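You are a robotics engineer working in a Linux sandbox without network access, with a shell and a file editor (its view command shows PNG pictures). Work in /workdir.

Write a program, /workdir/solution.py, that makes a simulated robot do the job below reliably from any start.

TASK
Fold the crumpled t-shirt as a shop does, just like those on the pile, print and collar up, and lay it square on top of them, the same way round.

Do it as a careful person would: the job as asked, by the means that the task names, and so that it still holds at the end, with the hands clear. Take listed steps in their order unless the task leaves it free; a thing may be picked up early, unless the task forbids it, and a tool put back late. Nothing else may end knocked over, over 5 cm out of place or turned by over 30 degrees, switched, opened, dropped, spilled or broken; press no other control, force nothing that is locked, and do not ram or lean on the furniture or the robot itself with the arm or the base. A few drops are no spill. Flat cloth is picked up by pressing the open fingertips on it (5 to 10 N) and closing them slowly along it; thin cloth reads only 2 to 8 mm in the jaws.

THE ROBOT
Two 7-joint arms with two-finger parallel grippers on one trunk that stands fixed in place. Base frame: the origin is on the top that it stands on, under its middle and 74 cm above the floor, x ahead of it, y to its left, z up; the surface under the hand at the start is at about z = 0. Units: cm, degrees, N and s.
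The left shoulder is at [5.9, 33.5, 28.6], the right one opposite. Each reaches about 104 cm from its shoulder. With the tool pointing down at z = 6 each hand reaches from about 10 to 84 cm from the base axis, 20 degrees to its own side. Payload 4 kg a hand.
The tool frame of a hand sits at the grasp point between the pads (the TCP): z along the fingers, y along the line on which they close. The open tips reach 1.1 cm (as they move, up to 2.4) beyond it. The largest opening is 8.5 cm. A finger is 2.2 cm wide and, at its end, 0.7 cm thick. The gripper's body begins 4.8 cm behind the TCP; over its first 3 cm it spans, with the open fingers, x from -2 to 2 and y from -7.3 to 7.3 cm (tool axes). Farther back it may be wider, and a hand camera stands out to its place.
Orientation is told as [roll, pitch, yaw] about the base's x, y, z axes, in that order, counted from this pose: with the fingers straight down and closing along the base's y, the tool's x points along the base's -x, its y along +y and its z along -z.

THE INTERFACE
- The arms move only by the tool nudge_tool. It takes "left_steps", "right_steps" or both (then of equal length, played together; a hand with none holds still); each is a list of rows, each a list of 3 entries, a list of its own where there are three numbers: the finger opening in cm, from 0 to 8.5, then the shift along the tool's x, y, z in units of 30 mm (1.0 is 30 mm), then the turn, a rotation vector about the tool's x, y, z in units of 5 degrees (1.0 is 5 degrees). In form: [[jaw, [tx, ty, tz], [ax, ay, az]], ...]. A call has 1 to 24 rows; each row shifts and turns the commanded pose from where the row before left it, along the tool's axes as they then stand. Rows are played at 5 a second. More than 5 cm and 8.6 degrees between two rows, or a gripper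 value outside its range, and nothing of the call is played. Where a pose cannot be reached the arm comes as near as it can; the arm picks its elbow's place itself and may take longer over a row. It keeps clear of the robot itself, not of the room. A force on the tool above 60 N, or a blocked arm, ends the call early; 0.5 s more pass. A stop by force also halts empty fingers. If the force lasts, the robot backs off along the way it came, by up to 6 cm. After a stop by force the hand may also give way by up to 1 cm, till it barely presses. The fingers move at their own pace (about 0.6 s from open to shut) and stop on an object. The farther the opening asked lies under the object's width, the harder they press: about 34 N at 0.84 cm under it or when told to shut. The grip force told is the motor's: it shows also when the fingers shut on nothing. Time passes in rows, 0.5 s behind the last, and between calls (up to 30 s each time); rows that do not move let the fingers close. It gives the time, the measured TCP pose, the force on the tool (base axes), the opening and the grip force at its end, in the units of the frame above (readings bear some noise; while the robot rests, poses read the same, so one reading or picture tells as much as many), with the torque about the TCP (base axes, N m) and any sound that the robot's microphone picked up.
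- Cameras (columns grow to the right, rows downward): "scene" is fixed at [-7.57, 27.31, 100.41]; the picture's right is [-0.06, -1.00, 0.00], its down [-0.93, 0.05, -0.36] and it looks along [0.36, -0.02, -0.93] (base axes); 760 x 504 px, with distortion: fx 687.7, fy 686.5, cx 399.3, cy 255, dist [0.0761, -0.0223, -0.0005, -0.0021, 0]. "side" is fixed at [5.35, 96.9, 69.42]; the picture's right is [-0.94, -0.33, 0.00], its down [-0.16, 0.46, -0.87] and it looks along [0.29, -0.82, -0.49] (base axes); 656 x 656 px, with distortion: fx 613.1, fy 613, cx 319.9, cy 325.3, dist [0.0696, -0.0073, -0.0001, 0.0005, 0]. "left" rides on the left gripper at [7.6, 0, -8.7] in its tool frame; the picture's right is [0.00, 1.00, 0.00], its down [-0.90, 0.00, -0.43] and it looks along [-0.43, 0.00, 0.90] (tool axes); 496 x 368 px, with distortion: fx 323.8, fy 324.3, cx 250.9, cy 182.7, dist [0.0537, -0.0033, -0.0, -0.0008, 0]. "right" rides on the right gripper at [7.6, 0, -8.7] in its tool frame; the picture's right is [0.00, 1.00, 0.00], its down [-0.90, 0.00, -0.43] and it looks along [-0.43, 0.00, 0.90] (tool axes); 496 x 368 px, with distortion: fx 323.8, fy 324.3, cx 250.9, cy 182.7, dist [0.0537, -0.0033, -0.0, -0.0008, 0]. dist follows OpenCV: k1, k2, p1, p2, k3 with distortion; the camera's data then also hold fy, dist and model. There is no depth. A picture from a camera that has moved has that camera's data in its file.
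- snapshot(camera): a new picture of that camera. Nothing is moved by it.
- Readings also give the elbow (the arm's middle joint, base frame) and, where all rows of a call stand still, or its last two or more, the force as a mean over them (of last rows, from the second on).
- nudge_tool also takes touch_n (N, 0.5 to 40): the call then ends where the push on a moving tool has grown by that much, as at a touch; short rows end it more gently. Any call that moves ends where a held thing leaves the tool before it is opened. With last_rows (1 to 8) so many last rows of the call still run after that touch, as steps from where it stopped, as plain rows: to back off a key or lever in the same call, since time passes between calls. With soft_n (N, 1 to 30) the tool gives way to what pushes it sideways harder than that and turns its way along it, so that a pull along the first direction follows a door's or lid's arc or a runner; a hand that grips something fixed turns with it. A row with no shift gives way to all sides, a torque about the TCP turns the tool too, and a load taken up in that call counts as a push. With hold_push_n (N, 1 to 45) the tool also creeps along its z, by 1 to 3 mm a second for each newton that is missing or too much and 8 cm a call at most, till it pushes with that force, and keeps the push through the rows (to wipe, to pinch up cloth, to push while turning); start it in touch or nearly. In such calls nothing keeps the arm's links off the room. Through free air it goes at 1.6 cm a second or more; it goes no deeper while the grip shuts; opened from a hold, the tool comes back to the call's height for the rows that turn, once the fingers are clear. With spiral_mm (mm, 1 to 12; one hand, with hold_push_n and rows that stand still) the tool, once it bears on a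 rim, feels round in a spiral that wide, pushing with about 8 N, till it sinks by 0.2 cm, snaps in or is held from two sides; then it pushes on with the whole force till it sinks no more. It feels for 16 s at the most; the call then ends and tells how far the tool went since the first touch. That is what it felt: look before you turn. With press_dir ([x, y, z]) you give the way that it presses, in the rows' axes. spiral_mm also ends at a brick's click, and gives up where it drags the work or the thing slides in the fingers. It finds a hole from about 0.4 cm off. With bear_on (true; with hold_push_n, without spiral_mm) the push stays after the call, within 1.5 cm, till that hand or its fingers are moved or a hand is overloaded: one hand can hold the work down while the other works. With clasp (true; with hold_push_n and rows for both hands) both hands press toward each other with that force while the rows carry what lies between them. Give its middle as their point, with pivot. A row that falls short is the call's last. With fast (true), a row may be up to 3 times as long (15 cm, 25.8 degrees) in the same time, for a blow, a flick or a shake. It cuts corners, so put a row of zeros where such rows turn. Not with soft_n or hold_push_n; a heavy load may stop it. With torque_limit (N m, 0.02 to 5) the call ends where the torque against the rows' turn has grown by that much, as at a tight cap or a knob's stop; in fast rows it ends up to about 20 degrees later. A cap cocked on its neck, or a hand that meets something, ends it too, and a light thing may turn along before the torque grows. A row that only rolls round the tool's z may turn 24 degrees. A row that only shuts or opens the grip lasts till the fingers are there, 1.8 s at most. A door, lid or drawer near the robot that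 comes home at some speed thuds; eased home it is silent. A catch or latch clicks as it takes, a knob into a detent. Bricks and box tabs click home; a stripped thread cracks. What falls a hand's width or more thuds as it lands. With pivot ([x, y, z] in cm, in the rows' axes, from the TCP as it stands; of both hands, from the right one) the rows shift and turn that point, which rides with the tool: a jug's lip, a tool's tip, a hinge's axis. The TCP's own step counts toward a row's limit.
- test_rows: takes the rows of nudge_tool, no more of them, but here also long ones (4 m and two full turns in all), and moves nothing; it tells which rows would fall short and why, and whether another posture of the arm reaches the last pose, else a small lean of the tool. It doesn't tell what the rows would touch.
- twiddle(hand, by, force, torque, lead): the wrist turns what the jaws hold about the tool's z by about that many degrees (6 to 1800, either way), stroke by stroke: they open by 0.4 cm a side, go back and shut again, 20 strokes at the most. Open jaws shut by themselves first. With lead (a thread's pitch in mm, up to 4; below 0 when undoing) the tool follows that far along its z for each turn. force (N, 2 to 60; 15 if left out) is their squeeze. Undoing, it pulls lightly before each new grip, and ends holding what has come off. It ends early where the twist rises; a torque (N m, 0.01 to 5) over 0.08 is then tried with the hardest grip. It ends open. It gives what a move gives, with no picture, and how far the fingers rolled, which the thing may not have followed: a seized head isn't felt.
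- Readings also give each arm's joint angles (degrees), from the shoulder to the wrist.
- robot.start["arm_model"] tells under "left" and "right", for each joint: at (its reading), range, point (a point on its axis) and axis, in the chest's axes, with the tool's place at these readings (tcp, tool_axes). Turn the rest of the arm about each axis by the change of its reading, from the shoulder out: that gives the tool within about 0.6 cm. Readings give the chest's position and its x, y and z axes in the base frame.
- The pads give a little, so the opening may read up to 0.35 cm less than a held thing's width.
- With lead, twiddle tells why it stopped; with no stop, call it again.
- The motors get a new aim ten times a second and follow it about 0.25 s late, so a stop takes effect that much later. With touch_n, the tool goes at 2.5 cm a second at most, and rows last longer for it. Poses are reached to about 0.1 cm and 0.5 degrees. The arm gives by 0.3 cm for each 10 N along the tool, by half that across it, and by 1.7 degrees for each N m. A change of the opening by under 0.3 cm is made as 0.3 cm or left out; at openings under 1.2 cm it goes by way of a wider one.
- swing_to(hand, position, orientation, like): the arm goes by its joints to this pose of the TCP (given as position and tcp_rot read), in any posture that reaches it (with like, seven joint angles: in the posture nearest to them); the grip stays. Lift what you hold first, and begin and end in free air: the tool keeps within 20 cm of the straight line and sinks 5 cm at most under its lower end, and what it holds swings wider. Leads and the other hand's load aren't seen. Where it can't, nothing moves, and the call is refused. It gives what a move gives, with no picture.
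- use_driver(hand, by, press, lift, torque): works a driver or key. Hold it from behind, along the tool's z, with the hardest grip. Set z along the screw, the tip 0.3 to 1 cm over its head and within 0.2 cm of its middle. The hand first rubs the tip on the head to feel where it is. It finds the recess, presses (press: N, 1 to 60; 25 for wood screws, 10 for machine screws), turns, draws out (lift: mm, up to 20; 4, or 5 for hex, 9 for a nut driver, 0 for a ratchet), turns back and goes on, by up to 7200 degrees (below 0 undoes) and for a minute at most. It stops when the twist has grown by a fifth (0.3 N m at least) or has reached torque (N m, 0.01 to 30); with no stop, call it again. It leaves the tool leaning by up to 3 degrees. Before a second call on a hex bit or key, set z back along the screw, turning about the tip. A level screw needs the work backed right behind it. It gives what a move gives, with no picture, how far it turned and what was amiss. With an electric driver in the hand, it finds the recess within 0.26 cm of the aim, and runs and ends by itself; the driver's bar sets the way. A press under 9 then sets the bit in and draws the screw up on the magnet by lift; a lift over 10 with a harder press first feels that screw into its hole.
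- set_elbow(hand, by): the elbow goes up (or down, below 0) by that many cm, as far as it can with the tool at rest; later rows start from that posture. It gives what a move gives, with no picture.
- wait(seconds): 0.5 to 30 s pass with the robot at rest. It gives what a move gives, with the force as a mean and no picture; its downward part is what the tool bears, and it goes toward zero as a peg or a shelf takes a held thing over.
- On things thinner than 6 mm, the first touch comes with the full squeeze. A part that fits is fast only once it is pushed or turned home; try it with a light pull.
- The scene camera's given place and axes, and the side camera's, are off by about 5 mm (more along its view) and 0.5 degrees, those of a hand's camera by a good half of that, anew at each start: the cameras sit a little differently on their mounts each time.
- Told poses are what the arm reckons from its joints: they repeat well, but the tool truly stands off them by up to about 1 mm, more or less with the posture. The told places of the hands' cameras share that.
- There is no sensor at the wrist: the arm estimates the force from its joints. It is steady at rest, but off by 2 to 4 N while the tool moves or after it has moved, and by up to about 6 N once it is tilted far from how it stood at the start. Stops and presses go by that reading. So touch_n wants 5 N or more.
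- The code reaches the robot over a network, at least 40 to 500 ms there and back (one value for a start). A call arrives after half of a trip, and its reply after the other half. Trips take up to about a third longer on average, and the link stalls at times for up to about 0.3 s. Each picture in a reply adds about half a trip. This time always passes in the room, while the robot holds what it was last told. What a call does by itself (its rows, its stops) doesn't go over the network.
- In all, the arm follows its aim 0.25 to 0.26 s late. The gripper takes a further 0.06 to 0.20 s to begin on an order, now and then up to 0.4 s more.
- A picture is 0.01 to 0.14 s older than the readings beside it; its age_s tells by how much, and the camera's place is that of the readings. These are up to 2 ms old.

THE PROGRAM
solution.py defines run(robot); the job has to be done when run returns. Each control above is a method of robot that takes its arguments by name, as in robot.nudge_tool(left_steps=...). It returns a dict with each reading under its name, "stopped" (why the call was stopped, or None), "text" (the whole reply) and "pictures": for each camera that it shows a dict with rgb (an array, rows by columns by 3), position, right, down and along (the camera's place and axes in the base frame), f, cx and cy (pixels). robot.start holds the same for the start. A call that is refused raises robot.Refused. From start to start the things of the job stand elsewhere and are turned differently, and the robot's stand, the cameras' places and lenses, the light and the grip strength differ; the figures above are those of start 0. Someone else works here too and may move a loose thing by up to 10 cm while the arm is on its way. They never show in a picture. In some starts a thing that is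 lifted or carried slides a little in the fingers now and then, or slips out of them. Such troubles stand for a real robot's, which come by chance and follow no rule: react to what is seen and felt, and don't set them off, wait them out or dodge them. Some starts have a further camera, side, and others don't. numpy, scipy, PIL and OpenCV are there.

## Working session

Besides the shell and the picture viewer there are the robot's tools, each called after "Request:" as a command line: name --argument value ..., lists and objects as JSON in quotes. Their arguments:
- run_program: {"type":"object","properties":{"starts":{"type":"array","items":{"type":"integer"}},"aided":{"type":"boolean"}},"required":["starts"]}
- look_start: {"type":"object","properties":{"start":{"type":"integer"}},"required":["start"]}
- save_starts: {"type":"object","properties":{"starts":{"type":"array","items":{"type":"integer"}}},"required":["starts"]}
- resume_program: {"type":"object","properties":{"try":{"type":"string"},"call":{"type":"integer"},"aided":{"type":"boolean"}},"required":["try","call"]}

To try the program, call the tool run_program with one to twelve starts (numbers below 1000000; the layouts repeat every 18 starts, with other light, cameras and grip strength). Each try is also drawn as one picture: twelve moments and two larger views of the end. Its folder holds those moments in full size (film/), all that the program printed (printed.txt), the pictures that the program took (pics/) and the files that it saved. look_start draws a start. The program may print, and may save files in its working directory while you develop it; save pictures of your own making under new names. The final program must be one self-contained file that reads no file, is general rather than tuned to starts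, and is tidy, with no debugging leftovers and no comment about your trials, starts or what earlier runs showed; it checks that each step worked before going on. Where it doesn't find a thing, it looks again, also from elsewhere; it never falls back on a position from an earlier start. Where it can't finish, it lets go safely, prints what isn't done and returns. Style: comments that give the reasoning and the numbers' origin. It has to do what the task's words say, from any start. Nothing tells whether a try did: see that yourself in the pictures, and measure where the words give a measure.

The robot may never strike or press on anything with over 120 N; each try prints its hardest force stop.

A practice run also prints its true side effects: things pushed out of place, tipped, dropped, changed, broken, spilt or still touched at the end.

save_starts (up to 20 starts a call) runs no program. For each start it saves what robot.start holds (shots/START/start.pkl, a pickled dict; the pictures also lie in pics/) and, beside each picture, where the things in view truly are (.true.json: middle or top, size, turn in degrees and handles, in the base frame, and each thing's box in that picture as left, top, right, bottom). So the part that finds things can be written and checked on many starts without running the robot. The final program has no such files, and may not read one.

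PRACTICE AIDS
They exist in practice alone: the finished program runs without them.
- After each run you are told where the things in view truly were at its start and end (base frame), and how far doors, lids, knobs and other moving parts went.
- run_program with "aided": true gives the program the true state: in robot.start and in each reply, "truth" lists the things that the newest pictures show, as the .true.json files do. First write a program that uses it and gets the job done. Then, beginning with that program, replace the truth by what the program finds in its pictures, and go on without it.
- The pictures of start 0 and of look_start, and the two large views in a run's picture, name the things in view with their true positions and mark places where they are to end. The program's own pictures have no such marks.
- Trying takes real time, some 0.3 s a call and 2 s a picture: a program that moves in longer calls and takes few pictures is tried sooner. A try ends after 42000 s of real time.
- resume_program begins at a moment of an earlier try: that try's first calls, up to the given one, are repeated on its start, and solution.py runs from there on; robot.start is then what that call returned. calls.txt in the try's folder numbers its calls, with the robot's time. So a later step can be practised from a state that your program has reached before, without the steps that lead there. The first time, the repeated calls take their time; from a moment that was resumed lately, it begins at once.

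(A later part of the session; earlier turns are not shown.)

```bash
cd /workdir && cat dev/c_plan.py dev/d_arms.py dev/e_eyes.py
```

```text
# ---------------------------------------------------------------- planning the arms

TIP = 2.3  # the nearly shut fingertips reach this far beyond the TCP; paths are told for that point
SELF_GAP = 1.5  # kept between the robot's own parts, beyond the balls that cover them
APPROACH = 11  # the height from which the fingertips go straight down
LEAN_STEP = 9
LEANS = np.array([(x, y) for x in range(-63, 64, LEAN_STEP) for y in range(-63, 64, LEAN_STEP)
                  if np.hypot(x, y) < 68], float)
LEAN_CHANGE = np.linalg.norm(LEANS[:, None] - LEANS, axis=-1)
FIXED_PARTS = {h: np.vstack([MAST, column_balls(OTHER[h])]) for h in HANDS}


def leaned(yaw, lean):
    """Tool axes at this yaw, with the hand's body leaning from upright by the level vector `lean` (degrees)."""
    lean = np.asarray(lean, float)
    axis = np.stack([-lean[..., 1], lean[..., 0], 0 * lean[..., 0]], -1)
    tilt = Rotation.from_rotvec(axis.reshape(-1, 3), degrees=True).as_matrix().reshape(lean.shape[:-1] + (3, 3))
    return tilt @ tool(yaw)


def joints_for(hand, tip, R):
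    return inverse(hand, tip - TIP * R[..., 2], R)


def slack(room, hand, q, other=None):
    """The least room (cm) that postures q leave to anything; 4 degrees to a joint's end count as 1 cm."""
    lost = np.isnan(q).any(-1)
    q = np.nan_to_num(q)
    balls = arm_balls(hand, q)
    gaps = [room.clearance(balls), gap_between(balls, FIXED_PARTS[hand]) - SELF_GAP,
            gap_between(balls[..., -len(HAND_BALLS):, :], column_balls(hand)) - SELF_GAP,
            (JOINT_LIMIT - (8, 5, 0, 3, 70, 5, 14) - abs(q)).min(-1) / 4,
            (q[..., 3] - 26) / 5, (q[..., 5] - 14) / 4]  # a straight elbow or wrist is singular
    if other is not None:
        gaps.append(gap_between(balls, other) - SELF_GAP)
    return np.where(lost, -20, np.min(gaps, 0))


def real_slack(room, paths):
    """The least room left along the joint paths {hand: q} of both arms, once their elbows have drifted."""
    real = {h: drifted(h, q) if len(q) > 1 else q for h, q in paths.items()}
    balls = {h: arm_balls(h, q) for h, q in real.items()}
    gaps = [gap_between(*balls.values()) - 0.8]
    for h, q in real.items():
        gaps += [room.clearance(balls[h]), gap_between(balls[h], FIXED_PARTS[h]), (q[:, 5] - 4) / 4]
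    return min(gap.min() for gap in gaps)


class Way:
    """How a pinched point is to be carried: the fingertips' points, and how far the cloth has turned at each.
    The jaws close along the bearing `closing`, give or take `play`, and may then twist the cloth by `give`;
    `wish` are the leans that suit the cloth best. With `ends_level`, both fingertips come down together.
    At the point with the index `pause`, the elbows are brought back to where they were planned."""

    def __init__(self, tips, turns=0, closing=0, play=30, wish=0., give=35, ends_level=False, pause=None):
        self.tips, self.closing, self.play, self.give = np.asarray(tips, float), closing, play, give
        self.pause = pause
        self.turns, self.ends_level = np.broadcast_to(np.asarray(turns, float), len(self.tips)), ends_level
        self.wish = np.broadcast_to(wish, (len(self.tips), 2))

    def holds(self, room, hand):
        """The ways for this hand to pinch, best first: (cost, yaws, lean). Both fingertips must meet the
        table together, so the hand may lean only about the line on which they close."""
        off, side, pitch = np.array(list(itertools.product(np.linspace(-self.play, self.play, 1 + 2 * (self.play // 15)),
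                                                           (90, -90), range(-48, 49, 8)))).T
        yaw = self.closing + side + off
        lean = heading(yaw).T * pitch[:, None]
        R = leaned(yaw, lean)
        room_left = np.minimum(*(slack(room, hand, joints_for(hand, self.tips[0] + z * UP, R)) for z in (0, APPROACH)))
        # The last joint is at mid range with the camera outward; it must not run into its end on the way.
        azimuth = np.unwrap(bearing((self.tips - SHOULDER[hand]).T), period=360)
        wound = wrap(yaw - azimuth[0] - 180)[:, None] + self.turns - azimuth + azimuth[0]
        twist = np.clip(np.clip(wound, -140, 140) - wound, -self.give, self.give) * np.minimum(np.arange(len(azimuth)) / 3, 1)
        wound = abs(wound + twist).max(1)
        cost = (((lean - self.wish[0]) ** 2).sum(1) / 600 + (off / 40) ** 2 + np.maximum(1.5 - room_left, 0) ** 2
                + (np.maximum(wound - 120, 0) / 30) ** 2 + (abs(twist).max(1) / 30) ** 2)
        return [(cost[i], yaw[i] + self.turns + twist[i], lean[i])
                for i in np.argsort(cost) if room_left[i] > 0 and wound[i] < 160]


class Track:
    """A way with a hand on it: the tool's yaw and lean at each point."""

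    def __init__(self, hand, way, yaws, lean):
        self.hand, self.way, self.tips, self.wish, self.yaws = hand, way, way.tips.copy(), way.wish, yaws
        self.leans = np.tile(lean, (len(self.tips), 1))

    def axes(self):
        return leaned(self.yaws, self.leans)

    def joints(self):
        return joints_for(self.hand, self.tips, self.axes())

    def balls(self):
        return arm_balls(self.hand, np.nan_to_num(self.joints()))

    def poses(self):
        return [(tip - TIP * R[:, 2], R) for tip, R in zip(self.tips, self.axes())]

    def choose_leans(self, room, other):
        """Lean as little as reach and clearance allow: a shortest path over a grid of leans."""
        R = leaned(self.yaws[:, None], np.broadcast_to(LEANS, (len(self.tips),) + LEANS.shape))
        room_left = slack(room, self.hand, joints_for(self.hand, self.tips[:, None], R), other[:, None])
        cost = ((LEANS - self.wish[:, None]) ** 2).sum(-1) / 900 + 3 * np.maximum(1.2 - room_left, 0) ** 2 + 30 * (room_left < 0)
        cost[-1] += self.way.ends_level * (LEANS @ heading(self.yaws[-1] + 90) / 3) ** 2
        change = np.where(LEAN_CHANGE < 2.3 * LEAN_STEP, (LEAN_CHANGE / 14) ** 2, 1e4)
        total, back = (np.linalg.norm(LEANS - self.leans[0], axis=-1) / 8) ** 2 + cost[1], []
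        for row in cost[2:]:
            ways = total[:, None] + change
            back.append(ways.argmin(0))
            total = ways.min(0) + row
        nodes = [int(total.argmin())]
        for step in back[::-1]:
            nodes.append(step[nodes[-1]])
        self.leans[1:] = LEANS[nodes[::-1]]


class Carry:
    """Tracks that are played together, with the resting posture of a hand that has none.
    Unless the cloth is `held` already, the hands first come down on it from above."""

    def __init__(self, room, tracks, held=False):
        self.room, self.tracks, self.hands, self.rest = room, tracks, [t.hand for t in tracks], {}
        for t in tracks:
            t.choose_leans(room, np.full((len(t.tips), 1, 4), (0, 0, -99, 1)))
        if len(tracks) == 1:
            idle, t = OTHER[tracks[0].hand], tracks[0]
            cloth = np.array([[x, y, z, 8] for x, y, top in t.tips for z in (0, top / 2)])
            self.rest[idle] = parking(room, idle, np.vstack([t.balls()[::2, 5::2].reshape(-1, 4), cloth]))
        for t in (tracks + tracks[::-1][1:]):
            if self.least_slack() > 1.2:
                break
            t.choose_leans(room, self.beside(t))
        self.slack = self.least_slack() if held else min(self.least_slack(), self.choose_approach())
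        if self.slack > 0:
            paths = {t.hand: t.joints() if held else np.vstack([self.approach[t.hand], t.joints()]) for t in tracks}
            pause, rest = tracks[0].way.pause, {h: q[None] for h, q in self.rest.items()}
            for part in (slice(pause + 2), slice(pause + 1, None)) if pause else (slice(None),):
                self.slack = min(self.slack, real_slack(room, rest | {h: q[part] for h, q in paths.items()}))
        self.strain = sum(((t.leans - t.wish)[[0, -1]] ** 2).sum() / 600 + ((t.leans - t.wish) ** 2).sum(1).mean() / 900
                          for t in tracks) + max(1.2 - self.slack, 0) ** 2

    def beside(self, track):
        other = OTHER[track.hand]
        if other in self.rest:
            return np.tile(arm_balls(other, self.rest[other]), (len(track.tips), 1, 1))
        return next(t.balls() for t in self.tracks if t.hand == other)

    def least_slack(self):
        # A jump of a wrist joint means that it would have to turn through its end.
        return min(-20 if abs(np.diff(t.joints(), axis=0)).max() > 100 else
                   slack(self.room, t.hand, t.joints(), self.beside(t)).min() for t in self.tracks)

    def choose_approach(self):
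        """The postures from which the hands go down to pinch: two hands start a little apart, so that the
        second can swing in beside the first. Returns the room that they leave."""
        middle, options = np.mean([t.tips[0] for t in self.tracks], 0), []
        for spread in (0, 2, 4):
            q = {t.hand: joints_for(t.hand, t.tips[0] + APPROACH * UP + spread * unit(t.tips[0] - middle), t.axes()[0])
                 for t in self.tracks} | self.rest
            balls = {h: arm_balls(h, np.nan_to_num(q[h])) for h in HANDS}
            room_left = min(slack(self.room, h, q[h], balls[OTHER[h]]) for h in self.hands)
            options.append((min(room_left, 1) + min(gap_between(*balls.values()), 7) / 10 - spread / 100, room_left, q))
        _, room_left, self.approach = max(options, key=lambda o: o[0])
        return room_left

    def paths(self, first, end=None):
        return {t.hand: t.poses()[first:end] for t in self.tracks}


def plan_carry(room, ways, orders=None, tries=3):
    """The best Carry along these ways (one or two), or None."""
    options = []
    for hands in orders or itertools.permutations(HANDS, len(ways)):
        holds = [way.holds(room, hand)[:18] for hand, way in zip(hands, ways)]
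        if not all(holds):
            continue
        apart = np.full([len(some) for some in holds], 9.)
        for height in (0, APPROACH) if len(ways) > 1 else ():
            spread = unit(ways[0].tips[0] - ways[1].tips[0]) * 2 * (height > 0)
            first, second = (np.array([arm_balls(hand, np.nan_to_num(joints_for(
                hand, way.tips[0] + height * UP + sign * spread, leaned(yaws[0], lean)))) for _, yaws, lean in some])
                for hand, way, some, sign in zip(hands, ways, holds, (1, -1)))
            apart = np.minimum(apart, gap_between(first[:, None], second) - SELF_GAP)
        for pick in np.argwhere(apart > 0):
            chosen = [some[i] for some, i in zip(holds, pick)]
            options.append((sum(c[0] for c in chosen) + max(1.5 - apart[tuple(pick)], 0) ** 2, hands, chosen))
    best, tried = None, []
    for cost, hands, chosen in sorted(options, key=lambda o: o[0]):
        yaws = np.array([c[1][0] for c in chosen])
        if any(hands == h and abs(wrap(yaws - y)).max() < 40 for h, y in tried):
            continue
        tried.append((hands, yaws))
        carry = Carry(room, [Track(h, way, *hold[1:]) for h, way, hold in zip(hands, ways, chosen)])
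        carry.strain += cost / 3
        if carry.slack > 0 and (best is None or carry.strain < best.strain):
            best = carry
        if len(tried) >= tries or (best and best.strain < 2):
            break
    return best


def route(room, hand, start, goal, other):
    """Joint waypoints from start to goal, clear of everything and above the cloth; None if there are none."""
    ends = np.array([start, goal], float)
    least = min(0.5, slack(room, hand, ends, other).min() - 0.3)
    floor = min(11, (arm_balls(hand, ends)[..., 2] - arm_balls(hand, ends)[..., 3]).min() - 1)

    def free(a, b):
        q = np.linspace(a, b, 3 + int(abs(b - a)[:4].max() / 4 + abs(b - a)[4:].max() / 15))
        balls = arm_balls(hand, q)
        return slack(room, hand, q, other).min() >= least and (balls[..., 2] - balls[..., 3]).min() >= floor

    # Detours lead through postures with the arm drawn in or raised. The shortest way is tried,
    # and a blocked piece of it struck off, till one is free.
    vias = np.array([[b, lean, 0, bend, 0, wrist, ends[:, 6].mean()] for b in range(-160, 161, 20) for lean, bend, wrist in
                     ((-12, 100, 92), (-25, 125, 80), (-8, 78, 108), (10, 95, 75), (-30, 100, 108), (5, 125, 50), (-38, 135, 75))])
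    nodes = np.vstack([ends, vias[slack(room, hand, vias, other) > 0.5]])
    apart = abs(nodes[:, None] - nodes) @ (1, 1, .5, .7, .2, .3, .1)
    length, tested = apart + 25, set()
    length[2:, 2:][apart[2:, 2:] > 110] = np.inf
    for _ in range(150):
        before = dijkstra(length, indices=1, return_predecessors=True)[1]
        if before[0] < 0:
            break
        way = [0]
        while way[-1] != 1:
            way.append(before[way[-1]])
        for a, b in zip(way, way[1:]):
            if (a, b) not in tested and not free(nodes[a], nodes[b]):
                length[a, b] = length[b, a] = np.inf
                break
            tested.add((a, b))
        else:
            return list(nodes[way[1:]])
    return None


def drawn_in(room, hand, start=None):
    """The postures in which an arm can wait; with `start`, those that the wall does not cut off from there."""
    q = np.array([[b, lean, 0, bend, 0, 180 - lean - bend, 0] for b in range(-130, 131, 10)
                  for lean, bend in ((-10, 100), (-20, 122))], float)
    if start is None:
        return q
    reached = [p for p in q[slack(room, hand, q) > 0.5] if route(room, hand, start, p, None)]
    return np.array(reached) if reached else q


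def parking(room, hand, away_from):
    """The drawn-in posture that keeps the arm farthest from these balls."""
    q = room.waiting[hand]
    apart = gap_between(arm_balls(hand, q)[:, 5:], away_from)
    score = np.minimum(apart, 28) - 10 * np.maximum(1.5 - slack(room, hand, q), 0) - abs(q[:, 0]) / 40
    return q[score.argmax()]


# ---------------------------------------------------------------- moving the arms

class Arms:
    """The robot's calls in base-frame terms."""

    def __init__(self, robot, room):
        self.robot, self.room, self.state = robot, room, robot.start
        self.jaw = {h: 8.5 for h in HANDS}

    def pose(self, hand):
        roll, pitch, yaw = self.state[hand + '_tcp_rot']
        return np.array(self.state[hand + '_position'], float), tool(yaw, pitch, roll)

    def tip(self, hand):
        p, R = self.pose(hand)
        return p + TIP * R[:, 2]

    def stance(self, hand):
        """The tool's yaw and lean, as `leaned` takes them."""
        R = self.pose(hand)[1]
        lean = unit(-R[:2, 2]) * np.degrees(np.arccos(min(1, -R[2, 2])))
        return told_angles((leaned(0, lean) @ TOOL_DOWN).T @ R)[2], lean

    def joints(self, hand):
        return np.array(self.state[hand + '_joint angles'], float)

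    def drift(self, hand):
        """How far the elbow is from its place above the line from shoulder to wrist."""
        planned = inverse(hand, *self.pose(hand))
        return np.nan_to_num(np.linalg.norm(forward(hand, planned)[0] - forward(hand, self.joints(hand))[0]))

    def gap(self, hand):
        return self.state[hand + '_finger_gap']

    def mark(self, name, cam):
        return dict(cam, rgb=balanced(cam['rgb']), hidden=hidden_by_robot(cam, name, {h: self.joints(h) for h in HANDS}))

    def picture(self, name):
        return self.mark(name, self.robot.snapshot(camera=name)['pictures'][name])

    def _send(self, rows, **options):
        self.state = self.robot.nudge_tool(**{h + '_steps': r for h, r in rows.items()}, **options)

    def play(self, paths, stride=4.8, **options):
        """Run the hands through lists of poses; True if they arrived. A row that falls short ends its call,
        so the rest is sent again from there, without the pose that was out of reach."""
        goals = list(zip(*paths.values()))
        while goals:
            here = {h: self.pose(h) for h in paths}
            rows, leg_of_row = {h: [] for h in paths}, []
            for leg, goal in enumerate(goals):
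                steps = {h: (p - here[h][0], turn_between(here[h][1], R)) for h, (p, R) in zip(paths, goal)}
                n = max(1 + int(max(np.linalg.norm(d) / stride, np.linalg.norm(w) / 8.3)) for d, w in steps.values())
                for (h, (d, w)), pose in zip(steps.items(), goal):
                    for i in range(n):
                        R = here[h][1] @ Rotation.from_rotvec(w * i / n, degrees=True).as_matrix()
                        rows[h].append([float(self.jaw[h]), (R.T @ d / n / 3).tolist(), (w / n / 5).tolist()])
                    here[h] = pose
                leg_of_row += [leg] * n
            self._send({h: r[:24] for h, r in rows.items()}, **options)
            if self.state['stopped']:
                return False
            short = re.search(r'as far as the arm can: row (\d+)', self.state['text'])
            goals = goals[leg_of_row[int(short[1]) - 1] + 1:] if short else goals[(leg_of_row + [len(goals)])[min(24, len(leg_of_row))]:]
        return all(np.linalg.norm(self.pose(h)[0] - path[-1][0]) < 3 for h, path in paths.items())

    def must_play(self, paths, **options):
        """Like play, but only the cloth's slipping out may end the move early."""
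        if not self.play(paths, **options) and 'left the tool' not in (self.state['stopped'] or ''):
            raise Trouble('an arm did not get along its way: %s' % (self.state['stopped'] or 'out of reach'))

    def work_jaws(self, openings, **options):
        self._send({h: [[float(w), [0, 0, 0], [0, 0, 0]] for w in ws] for h, ws in openings.items()}, **options)
        self.jaw.update({h: ws[-1] for h, ws in openings.items()})

    def settle(self, hand):
        """Brings a drifted elbow back. The tool strays by about 1.5 cm during a swing that moves it by 10."""
        (p, R), drift = self.pose(hand), self.drift(hand)
        for q in np.linspace(self.joints(hand), inverse(hand, p, R), 1 + round(drift / 10 + 0.4))[1:]:
            try:
                self.state = self.robot.swing_to(hand=hand, position=p.tolist(), orientation=told_angles(R).tolist(),
                                                 like=q.tolist())
            except self.robot.Refused:
                return

    def _swing(self, hand, goal):
        """By the joints, in pieces whose bow stays well within the 20 cm that swing_to allows."""
        start = self.joints(hand)
        pieces = 1 + int(abs(goal - start)[0] * 0.011)
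        for q in np.linspace(start, goal, pieces + 1)[1:]:
            _, wrist, R = forward(hand, q)
            p = wrist + WRIST_TO_TCP * R[:, 2]
            try:
                self.state = self.robot.swing_to(hand=hand, position=p.tolist(), orientation=told_angles(R).tolist(),
                                                 like=q.tolist())
            except self.robot.Refused:
                _, wrists, axes = forward(hand, np.linspace(self.joints(hand), q, 12)[1:])
                self.play({hand: list(zip(wrists + WRIST_TO_TCP * axes[..., 2], axes))})
            if np.linalg.norm(self.pose(hand)[0] - p) > 2:
                raise Trouble('the %s arm did not get to where it was sent' % hand)

    def find_ways(self, goals, making_way=True):
        """Moves [(hand, waypoints)] that bring the arms to these postures, one making way if need be."""
        orders = [[(h, goals[h]) for h in order] for order in itertools.permutations(goals)]
        for h in HANDS if making_way else ():
            passing = np.vstack([arm_balls(OTHER[h], q) for q in
                                 np.linspace(self.joints(OTHER[h]), goals.get(OTHER[h], self.joints(OTHER[h])), 4)])
            orders.append([(h, parking(self.room, h, passing))] + [(k, goals[k]) for k in (OTHER[h], h) if k in goals])
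        for order in orders:
            now, moves = {h: self.joints(h) for h in HANDS}, []
            for hand, goal in order:
                way = route(self.room, hand, now[hand], goal, arm_balls(OTHER[hand], now[OTHER[hand]]))
                if way is None or slack(self.room, hand, goal, arm_balls(OTHER[hand], now[OTHER[hand]])) < -0.5:
                    break
                moves.append((hand, way))
                now[hand] = goal
            else:
                return moves
        return None

    def travel(self, goals):
        moves = self.find_ways(goals)
        if moves is None:
            raise Trouble('no free way for the arms')
        for hand, way in moves:
            for q in way:
                if abs(q - self.joints(hand)).max() > 3:
                    self._swing(hand, q)


# ---------------------------------------------------------------- looking

def balanced(rgb):
    """The picture with the table, its largest bright and colourless part, made a neutral 180."""
    px = rgb[::4, ::4].reshape(-1, 3).astype(np.float32)
    plain = px[np.ptp(px, axis=1) < 0.27 * px.max(1)]
    if len(plain) < 300:
        return rgb.astype(np.float32)
    light = plain.sum(1)
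    return rgb * (180 / np.maximum(np.median(plain[light >= np.median(light)], 0), 1)).astype(np.float32)


def in_view(lens, eye, R, points, balls):
    """Which points a hand's camera at `eye` would see past its open fingers and the robot's links."""
    h, w = lens['rgb'].shape[:2]
    u, v = project(dict(lens, position=eye, right=R[:, 1], down=R @ (-.902, 0, -.431), along=R @ (-.431, 0, .902)),
                   points).T
    framed = (u > 6) & (u < w - 6) & (v > 6) & (v < h - 6) & ((v < 0.6 * h) | (abs(u - w / 2) < 0.2 * w))
    rays, centres = points - eye, balls[:, :3] - eye
    t = np.clip(rays @ centres.T / (rays ** 2).sum(1)[:, None], 0, 1)
    return framed & (np.linalg.norm(t[..., None] * rays[:, None] - centres, axis=-1) > balls[:, 3] + 1).all(1)


def look_at(arms, points, heights=(50, 57, 64), avoid=()):
    """A hand's picture of these points from as nearly above as may be, and away from the places in `avoid`."""
    room, centre = arms.room, (points.min(0) + points.max(0)) / 2
    eyes = np.array([centre + (x, y, z) for x in range(-24, 25, 8) for y in range(-24, 25, 8) for z in heights])
    eyes, yaws = np.repeat(eyes, 12, 0), np.tile(np.arange(0, 360, 30), len(eyes))
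    off = eyes - centre
    slant = np.degrees(np.arctan2(np.hypot(*off[:, :2].T), off[:, 2]))
    # The points are put 8 degrees above the middle of the picture, whose lower corners the fingers cover.
    R = leaned(0, unit(off[:, :2]) * slant[:, None]) @ TOOL_DOWN @ tool(yaws, LENS_PITCH - 8)
    cost = (slant / 20) ** 2 + off[:, 2] / 40
    for place in avoid:
        cost += np.maximum(18 - np.linalg.norm((eyes - place)[:, :2], axis=1), 0)
    sight = np.array([[*(centre + (0, 0, z)), np.ptp(points[:, :2], axis=0).max() / 2.5] for z in (0, 25, 50)])
    options = []
    for hand in HANDS:
        other, lens = OTHER[hand], arms.robot.start['pictures'][hand]
        q = inverse(hand, eyes - R @ LENS, R)
        for rest, effort in ((arms.joints(other), 0), (parking(room, other, np.vstack([sight, column_balls(hand)])), .3)):
            beside = arm_balls(other, rest)
            able = np.flatnonzero(slack(room, hand, q, beside) > 1)
            for i in able[np.argsort(cost[able])[:150]]:
                balls = np.vstack([beside, MAST, *map(column_balls, HANDS), arm_balls(hand, q[i])[:-len(HAND_BALLS)]])
                missed = 1 - in_view(lens, eyes[i], R[i], points, balls).mean()
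                way = abs(q[i] - arms.joints(hand)).max() / 400
                options.append((20 * missed + cost[i] + effort + way, hand, {other: rest, hand: q[i]}))
    for _, hand, goals in sorted(options, key=lambda o: o[0])[:25]:
        if arms.find_ways(goals) is not None:
            arms.travel(goals)
            if arms.jaw[hand] < 8.5:
                arms.work_jaws({hand: [8.5]})
            cam = arms.picture(hand)
            room.add(cam)
            return cam
    raise Trouble('no place to look from')


def patch(centre, radius, z=0.):
    """Points that fill a level disc."""
    return np.array([at(centre + radius * r * heading(a), z) for r in (0.5, 1) for a in range(0, 360, 20)])
```

```bash
cd /workdir && cat dev/f_find.py
```

```text
# ---------------------------------------------------------------- finding the pile and the shirt

DISC_RADIUS = 4.68  # of the print's blue disc, measured on the pile's shirts
RING = 3.5 * heading(np.arange(0, 360, 20)).T


def blue_pixels(rgb):
    r, g, b = np.moveaxis(cv2.GaussianBlur(np.asarray(rgb, np.float32), (0, 0), 1.0), -1, 0)
    return (b - g > 0.13 * b + 2) & (g - r > 0.2 * g) & (b > 45)


def read_prints(cam, centre, half, z):
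    """Every whole print, taken to lie on the level z: (middle of its disc, bearing of the collar, radius)."""
    chart = Chart(centre, half, 5)
    rgb, free, blue, cloth = chart.warp(cam, z, cam['rgb'], ~cam['hidden'], blue_pixels(cam['rgb']), cloth_pixels(cam['rgb']))
    xy, found = chart.cells(), []
    blue = shrink(blue * free > 0.5, 1)
    blobs = ndimage.label(grow(blue, 2 * chart.scale))[0] * grow(blue, 1)  # the fish cuts the disc in two
    for i in 1 + np.flatnonzero(np.bincount(blobs.ravel())[1:] > 15 * chart.scale ** 2):
        hull = cv2.convexHull(xy[blobs == i].astype(np.float32))
        moments, reach = cv2.moments(hull), cv2.minEnclosingCircle(hull)[1]
        middle, radius = np.array([moments['m10'], moments['m01']]) / moments['m00'], np.sqrt(moments['m00'] / np.pi)
        if not (3.5 < reach < 6.2 and radius > 0.85 * reach):
            continue
        # The text is a bar paler than the cloth, just beyond the disc on the side away from the collar.
        red = rgb[..., 0] / np.maximum(rgb[..., 1], 1)
        pale = np.clip((red - np.median(red[cloth > 0.5])) / 0.3, 0, 1) * (free > 0.5)
        bar = np.array([(x, y) for x in np.arange(-5, 5.1, 0.5) for y in (-0.4, 0, 0.4)])

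        def contrast(a, d):
            rows = [chart.read(pale, middle + (bar - (0, d + e)) @ turn2(a - 90).T).mean() for e in (0, -1.3, 1.4)]
            return rows[0] - max(rows[1:]), a, d

        _, a, d = max(contrast(a, d) for a in range(0, 360, 5) for d in radius * np.arange(1.2, 1.6, 0.1))
        strength, a, d = max(contrast(a + b, d + e) for b in range(-6, 7) for e in (-0.3, 0, 0.3))
        if strength > 0.3:
            found.append((middle, a + 2, reach))  # the letters' weight slants the bar by 2 degrees
    return found


class Pile(Frame):
    """The top shirt of the pile, from its middle."""
    size = np.array([18.9, 22.9])
    DISC_AT = -2.25  # where a folded shirt's print lies along its length

    def __init__(self, disc_middle, collar, top):
        self.centre, self.top = disc_middle - self.DISC_AT * heading(collar), top
        super().__init__(self.centre, collar)

    def box(self, margin):
        return self.world(np.array([(-1, -1), (1, -1), (1, 1), (-1, 1)]) * (self.size / 2 + margin))

    def distance(self, xy):
        """From its sides, below 0 within them; the lower shirts stand out a little."""
        outside = abs(self.local(xy)) - self.size / 2 - 0.7
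        return np.linalg.norm(np.maximum(outside, 0), axis=-1) + np.minimum(outside.max(-1), 0)

    def covers(self, cam):
        """The pixels of a picture that the pile may fill; its lower shirts stand out by up to a centimetre."""
        outline = project(cam, [at(xy, z) for xy in self.box(0.9) for z in (0, self.top - 1)])
        mask = np.zeros(cam['hidden'].shape, np.uint8)
        if outline.min() > -5e3:
            cv2.fillConvexPoly(mask, cv2.convexHull(outline.astype(np.int32)), 1)
        return mask > 0


def piles_in(cam, centre, half):
    """The prints that lie well above the table, in the middle of a cloth rectangle of a folded shirt's size."""
    found, cloth = [], ndimage.binary_fill_holes(cloth_pixels(cam['rgb']))
    for middle, collar, radius in read_prints(cam, centre, half, 6):
        # A print that looks larger than it is lies nearer to the camera.
        eye, nearer = cam['position'], DISC_RADIUS / radius
        top = eye[2] - (eye[2] - 6) * nearer
        level = (top + 6) / 2 if eye[2] < 55 else 6
        pile = Pile(eye[:2] + (middle - eye[:2]) * (eye[2] - level) / (eye[2] - 6), collar, level)
        ring = np.vstack([np.linspace(a, b, 8) for a, b in zip(pile.box(-2.8), np.roll(pile.box(-2.8), 1, 0))])
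        u, v = project(cam, np.c_[ring, np.full(len(ring), level)]).T
        seen = ndimage.map_coordinates((~cam['hidden']).astype(float), [v, u], order=0) > 0
        if seen.mean() > 0.6 and ndimage.map_coordinates(cloth.astype(float), [v, u], order=0)[seen].mean() > 0.7:
            found.append(pile)
    return found


class Sighting:
    """The shirt as seen from above, put together from one or more pictures."""

    def __init__(self, room, cams, near, z):
        self.chart = chart = Chart(near, 62, 4)
        self.known, cloth, self.blue = np.zeros((3, chart.n, chart.n), bool)
        self.rgb = np.zeros((chart.n, chart.n, 3), np.float32)
        on_table = grow(chart.fill(room.corners), 10 * chart.scale)
        for cam in cams:
            pile = room.pile.covers(cam)
            teal = cloth_pixels(cam['rgb']) & ~pile
            free = ~cam['hidden'] | teal  # nothing on the robot is teal
            rgb, free, teal, blue = chart.warp(cam, z, cam['rgb'], free, teal, blue_pixels(cam['rgb']) & teal)
            new = (free > 0.99) & ~self.known
            self.rgb[new], cloth[new], self.blue[new] = rgb[new], teal[new] > 0.5, blue[new] > 0.5
            self.known |= new
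        # White and orange of the print are holes in the teal; a gap in the cloth that shows the table is larger.
        parts, count = ndimage.label(grow(shrink(cloth & on_table, 2), 2))
        sizes = np.bincount(parts.ravel(), minlength=2)[1:] / chart.scale ** 2
        self.mask = ndimage.binary_fill_holes(grow(parts == 1 + sizes.argmax(), 2) & cloth) if sizes.max() > 100 else parts < 0
        self.blue &= shrink(self.mask, 2)
        self.area = self.mask.sum() / chart.scale ** 2
        self.points = chart.cells()[self.mask]
        self.cut_off = chart.cells()[grow(self.mask, 2) & ~self.known]
        if self.area:
            self.centre = self.points.mean(0)
            contours = cv2.findContours(self.mask.astype(np.uint8), cv2.RETR_EXTERNAL, cv2.CHAIN_APPROX_NONE)[0]
            self.outline = chart.world(max(contours, key=len)[:, 0])
            prints = [p for cam in cams for p in read_prints(cam, self.centre, 30, z) if chart.read(self.blue, p[0][None] + RING).mean() > 0.5]
            self.print = prints[0] if prints else None

    def inside(self, xy, margin):
        """The nearest point that lies this far inside the outline."""
        core = self.chart.cells()[shrink(self.mask, margin * self.chart.scale)]
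        return core[np.linalg.norm(core - xy, axis=1).argmin()]

    def tip_near(self, xy, radius=5.):
        """The outline's sharpest point within this radius, and the direction from it into the cloth."""
        apart = np.linalg.norm(self.outline - xy, axis=1)
        nearby = self.outline[apart <= max(radius, apart.min())]
        inside = np.linalg.norm(self.points[::3] - nearby[:, None], axis=-1) < 5
        best = inside.sum(1).argmin()
        return nearby[best], unit(self.points[::3][inside[best]].mean(0) - nearby[best])


def note_pile(room, cam):
    """Someone may have moved the pile: take it from any picture that shows it well."""
    found = [p for p in piles_in(cam, room.pile.centre, 26) if np.linalg.norm(p.centre - room.pile.centre) < 14]
    if found:
        room.pile = min(found, key=lambda p: np.linalg.norm(p.centre - room.pile.centre))
    return bool(found)


def survey(arms, cams, pile=None):
    """Finds the table and, unless it is given, the pile; returns where the shirt is."""
    room = arms.room
    for cam in cams:
        room.add(cam)
        room.fit()
    chart, visited = room.chart, []
    cells = chart.cells()
    for _ in range(9):
        room.pile = pile or next((p for cam in cams[::-1] for p in piles_in(cam, room.corners.mean(0), 80)), None)
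        on_table = grow(chart.fill(room.corners), 4)
        seen, cloth = np.zeros((2, chart.n, chart.n))
        for cam in cams:
            free = ~cam['hidden'] & ~(room.pile.covers(cam) if room.pile else False)
            free, teal = chart.warp(cam, 2, free, cloth_pixels(cam['rgb']) & free)
            seen, cloth = seen + free, cloth + teal
        parts, count = ndimage.label(shrink(on_table & (cloth > 0.5 * seen + 0.1), 1))
        blobs = sorted((cells[parts == i + 1] for i in range(count)), key=len, reverse=True)
        blobs = [b.mean(0) for b in blobs if len(b) > 25]
        if room.pile and blobs:
            return blobs[0]
        # Something is missing: look at any cloth not yet seen from above, then at the largest unseen part of the table.
        unseen = ndimage.uniform_filter((grow(on_table, 8) & (seen < 0.5)) + 0.01 * on_table, 31) * shrink(on_table, 10)
        for place in visited:
            unseen[np.linalg.norm(cells - place, axis=-1) < 18] = 0
        places = [b for b in blobs if all(np.linalg.norm(b - v) > 12 for v in visited)]
        visited.append(places[0] if places else cells.reshape(-1, 2)[unseen.argmax()])
        cams.append(look_at(arms, patch(visited[-1], 24)))
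        room.fit()
    raise Trouble('the %s was not found' % ('shirt' if room.pile else 'pile'))


def see_shirt(arms, points):
    """Looks at the shirt from above, again and from elsewhere till all of it has been seen.
    Points above the table tell of a folded shirt, which is seen from nearer."""
    room, cams, near = arms.room, [], points.mean(0)[:2]
    z, heights = (2, (40, 46)) if points[0, 2] else (0.8, (52, 60, 68))
    for attempt in range(4):
        cams.append(look_at(arms, points, heights, avoid=[c['position'] for c in cams]))
        room.fit()
        note_pile(room, cams[-1])
        shirt = Sighting(room, cams, near, z)
        if shirt.area and len(shirt.cut_off) < 24:
            return shirt
        if shirt.area:
            points = np.vstack([patch(xy, 7) for xy in shirt.cut_off[::1 + len(shirt.cut_off) // 5]] + [patch(shirt.centre, 8)])
        else:
            points = patch(near + 18 * heading(120 * attempt), 25)
    if shirt.area:
        return shirt
    raise Trouble('the shirt was not found')


# The right half of the flat shirt, measured from above: x across, y toward the collar, 0 at the neck's middle.
HALF = np.array([(0, 0), (3.5, 0.2), (5.2, 1.0), (13.5, -2.8), (24.2, -10), (19, -18), (15.8, -16.6), (15.8, -41.2)])
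PATTERN = np.vstack([HALF, HALF[:0:-1] * (-1, 1)])
HALF_WIDTH, LENGTH, DISC, MIDDLE = 15.8, 41.2, np.array([0, -12.2]), np.array([0, -20])


class Fit(Frame):
    """The pattern laid over a sighting so that as much of their outlines agree as can. Folds only take cloth
    away from the pattern, so outline that falls inside it costs nothing and outline outside it does."""
    sheet = Chart((0, -20), 60, 4)
    inside = sheet.fill(PATTERN)
    distance = (ndimage.distance_transform_edt(~inside) - ndimage.distance_transform_edt(inside)) / sheet.scale

    def __init__(self, shirt):
        """A print that shows whole holds the pattern, to within about 1 cm and 5 degrees."""
        self.shirt, edge = shirt, shirt.outline[::3]

        def agreement(pose):
            return self.merit(self.sheet.read(self.distance, (edge - pose[:2]) @ turn2(pose[2])), 0.9).mean()

        def loss(pose):
            if not shirt.print:
                return -agreement(pose)
            off = pose[:2] + turn2(pose[2]) @ DISC - shirt.print[0]
            return -agreement(pose) + 0.1 * (off @ off + (wrap(pose[2] + 90 - shirt.print[1]) / 8) ** 2)

        starts = self.guesses(edge) if not shirt.print else \
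            [np.r_[shirt.print[0] - DISC[1] * heading(shirt.print[1]), shirt.print[1] - 90 + a] for a in (-5, 0, 5)]
        best = min((minimize(loss, p, method='Nelder-Mead',
                             options=dict(initial_simplex=p + np.eye(4, 3) * (1, 1, 3), xatol=.05, fatol=2e-4))
                    for p in starts), key=lambda r: r.fun)
        self.agreement = agreement(best.x)
        self.place(best.x[:2], best.x[2] + 90)

    def place(self, neck, collar):
        super().__init__(neck, collar)
        self.outline = self.local(self.shirt.outline)

    def square_up(self, sides):
        """Turns the frame about the print till the folds on these sides run along it. Returns how far out each
        fold lies, from the shoulder to the hem."""
        ys = np.arange(-6, -37, -3.)
        for _ in range(3):
            folds = {s: np.array([self.side_at(s, y) for y in ys]) for s in sides}
            collar = self.collar - np.degrees(np.mean([np.polyfit(ys, s * folds[s], 1)[0] for s in sides]))
            self.place(self.shirt.print[0] - DISC[1] * heading(collar), collar)
        return folds

    def guesses(self, edge):
        grid, trials = Chart(self.shirt.centre, 50, 1), []
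        drawn = np.zeros((grid.n, grid.n), np.float32)
        np.add.at(drawn, tuple(np.clip(np.round(grid.pixel(edge)), 0, grid.n - 1).astype(int).T[::-1]), 1)
        wide, offsets = self.merit(self.distance, 1.4), Chart((0, 0), 68, 1).cells()
        for angle in range(0, 360, 6):
            scores = cv2.matchTemplate(self.sheet.read(wide, offsets @ turn2(angle) + (0, -20)), drawn, cv2.TM_CCORR)
            row, column = np.unravel_index(scores.argmax(), scores.shape)
            middle = self.shirt.centre - (np.array([column, row]) - (len(scores) - 1) / 2)
            trials.append((scores.max(), *(middle + 20 * heading(angle + 90)), angle))
        return [np.array(t[1:]) for t in sorted(trials, reverse=True)[:5]]

    @staticmethod
    def merit(distance, width):
        return np.exp(-(distance / width) ** 2 / 2) - 0.35 * np.clip(distance - 1, 0, 5)

    def shown(self, *corners, within=1.5):
        """The part of this run of the pattern's outline that the sighting's outline follows."""
        points = self.world(np.vstack([np.linspace(a, b, 2 + int(np.linalg.norm(np.subtract(a, b)))) for a, b in zip(corners, corners[1:])]))
        return (np.linalg.norm(points[:, None] - self.shirt.outline, axis=-1).min(1) < within).mean()

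    def face_up(self):
        """Whether the body lies print up. Blue at the very outline, with no text to go with it, is on a flap."""
        shirt = self.shirt
        if shirt.print:
            return True
        cell, red = shirt.chart.scale ** -2, shirt.rgb[..., 0] / np.maximum(shirt.rgb[..., 1], 1)
        text = (red > np.median(red[shirt.mask]) + 0.2) & (red < 1.1) & shrink(shirt.mask, 6) & ~grow(shirt.blue, 5)
        on_flap = (shirt.blue & ~shrink(shirt.mask, 6)).sum() * cell > 1.5
        note('text %.1f blue %.1f' % (text.sum() * cell, shirt.blue.sum() * cell), 'on flap', on_flap)  #DBG
        return text.sum() * cell > 2 or (shirt.blue.sum() * cell > 4 and not on_flap)
```

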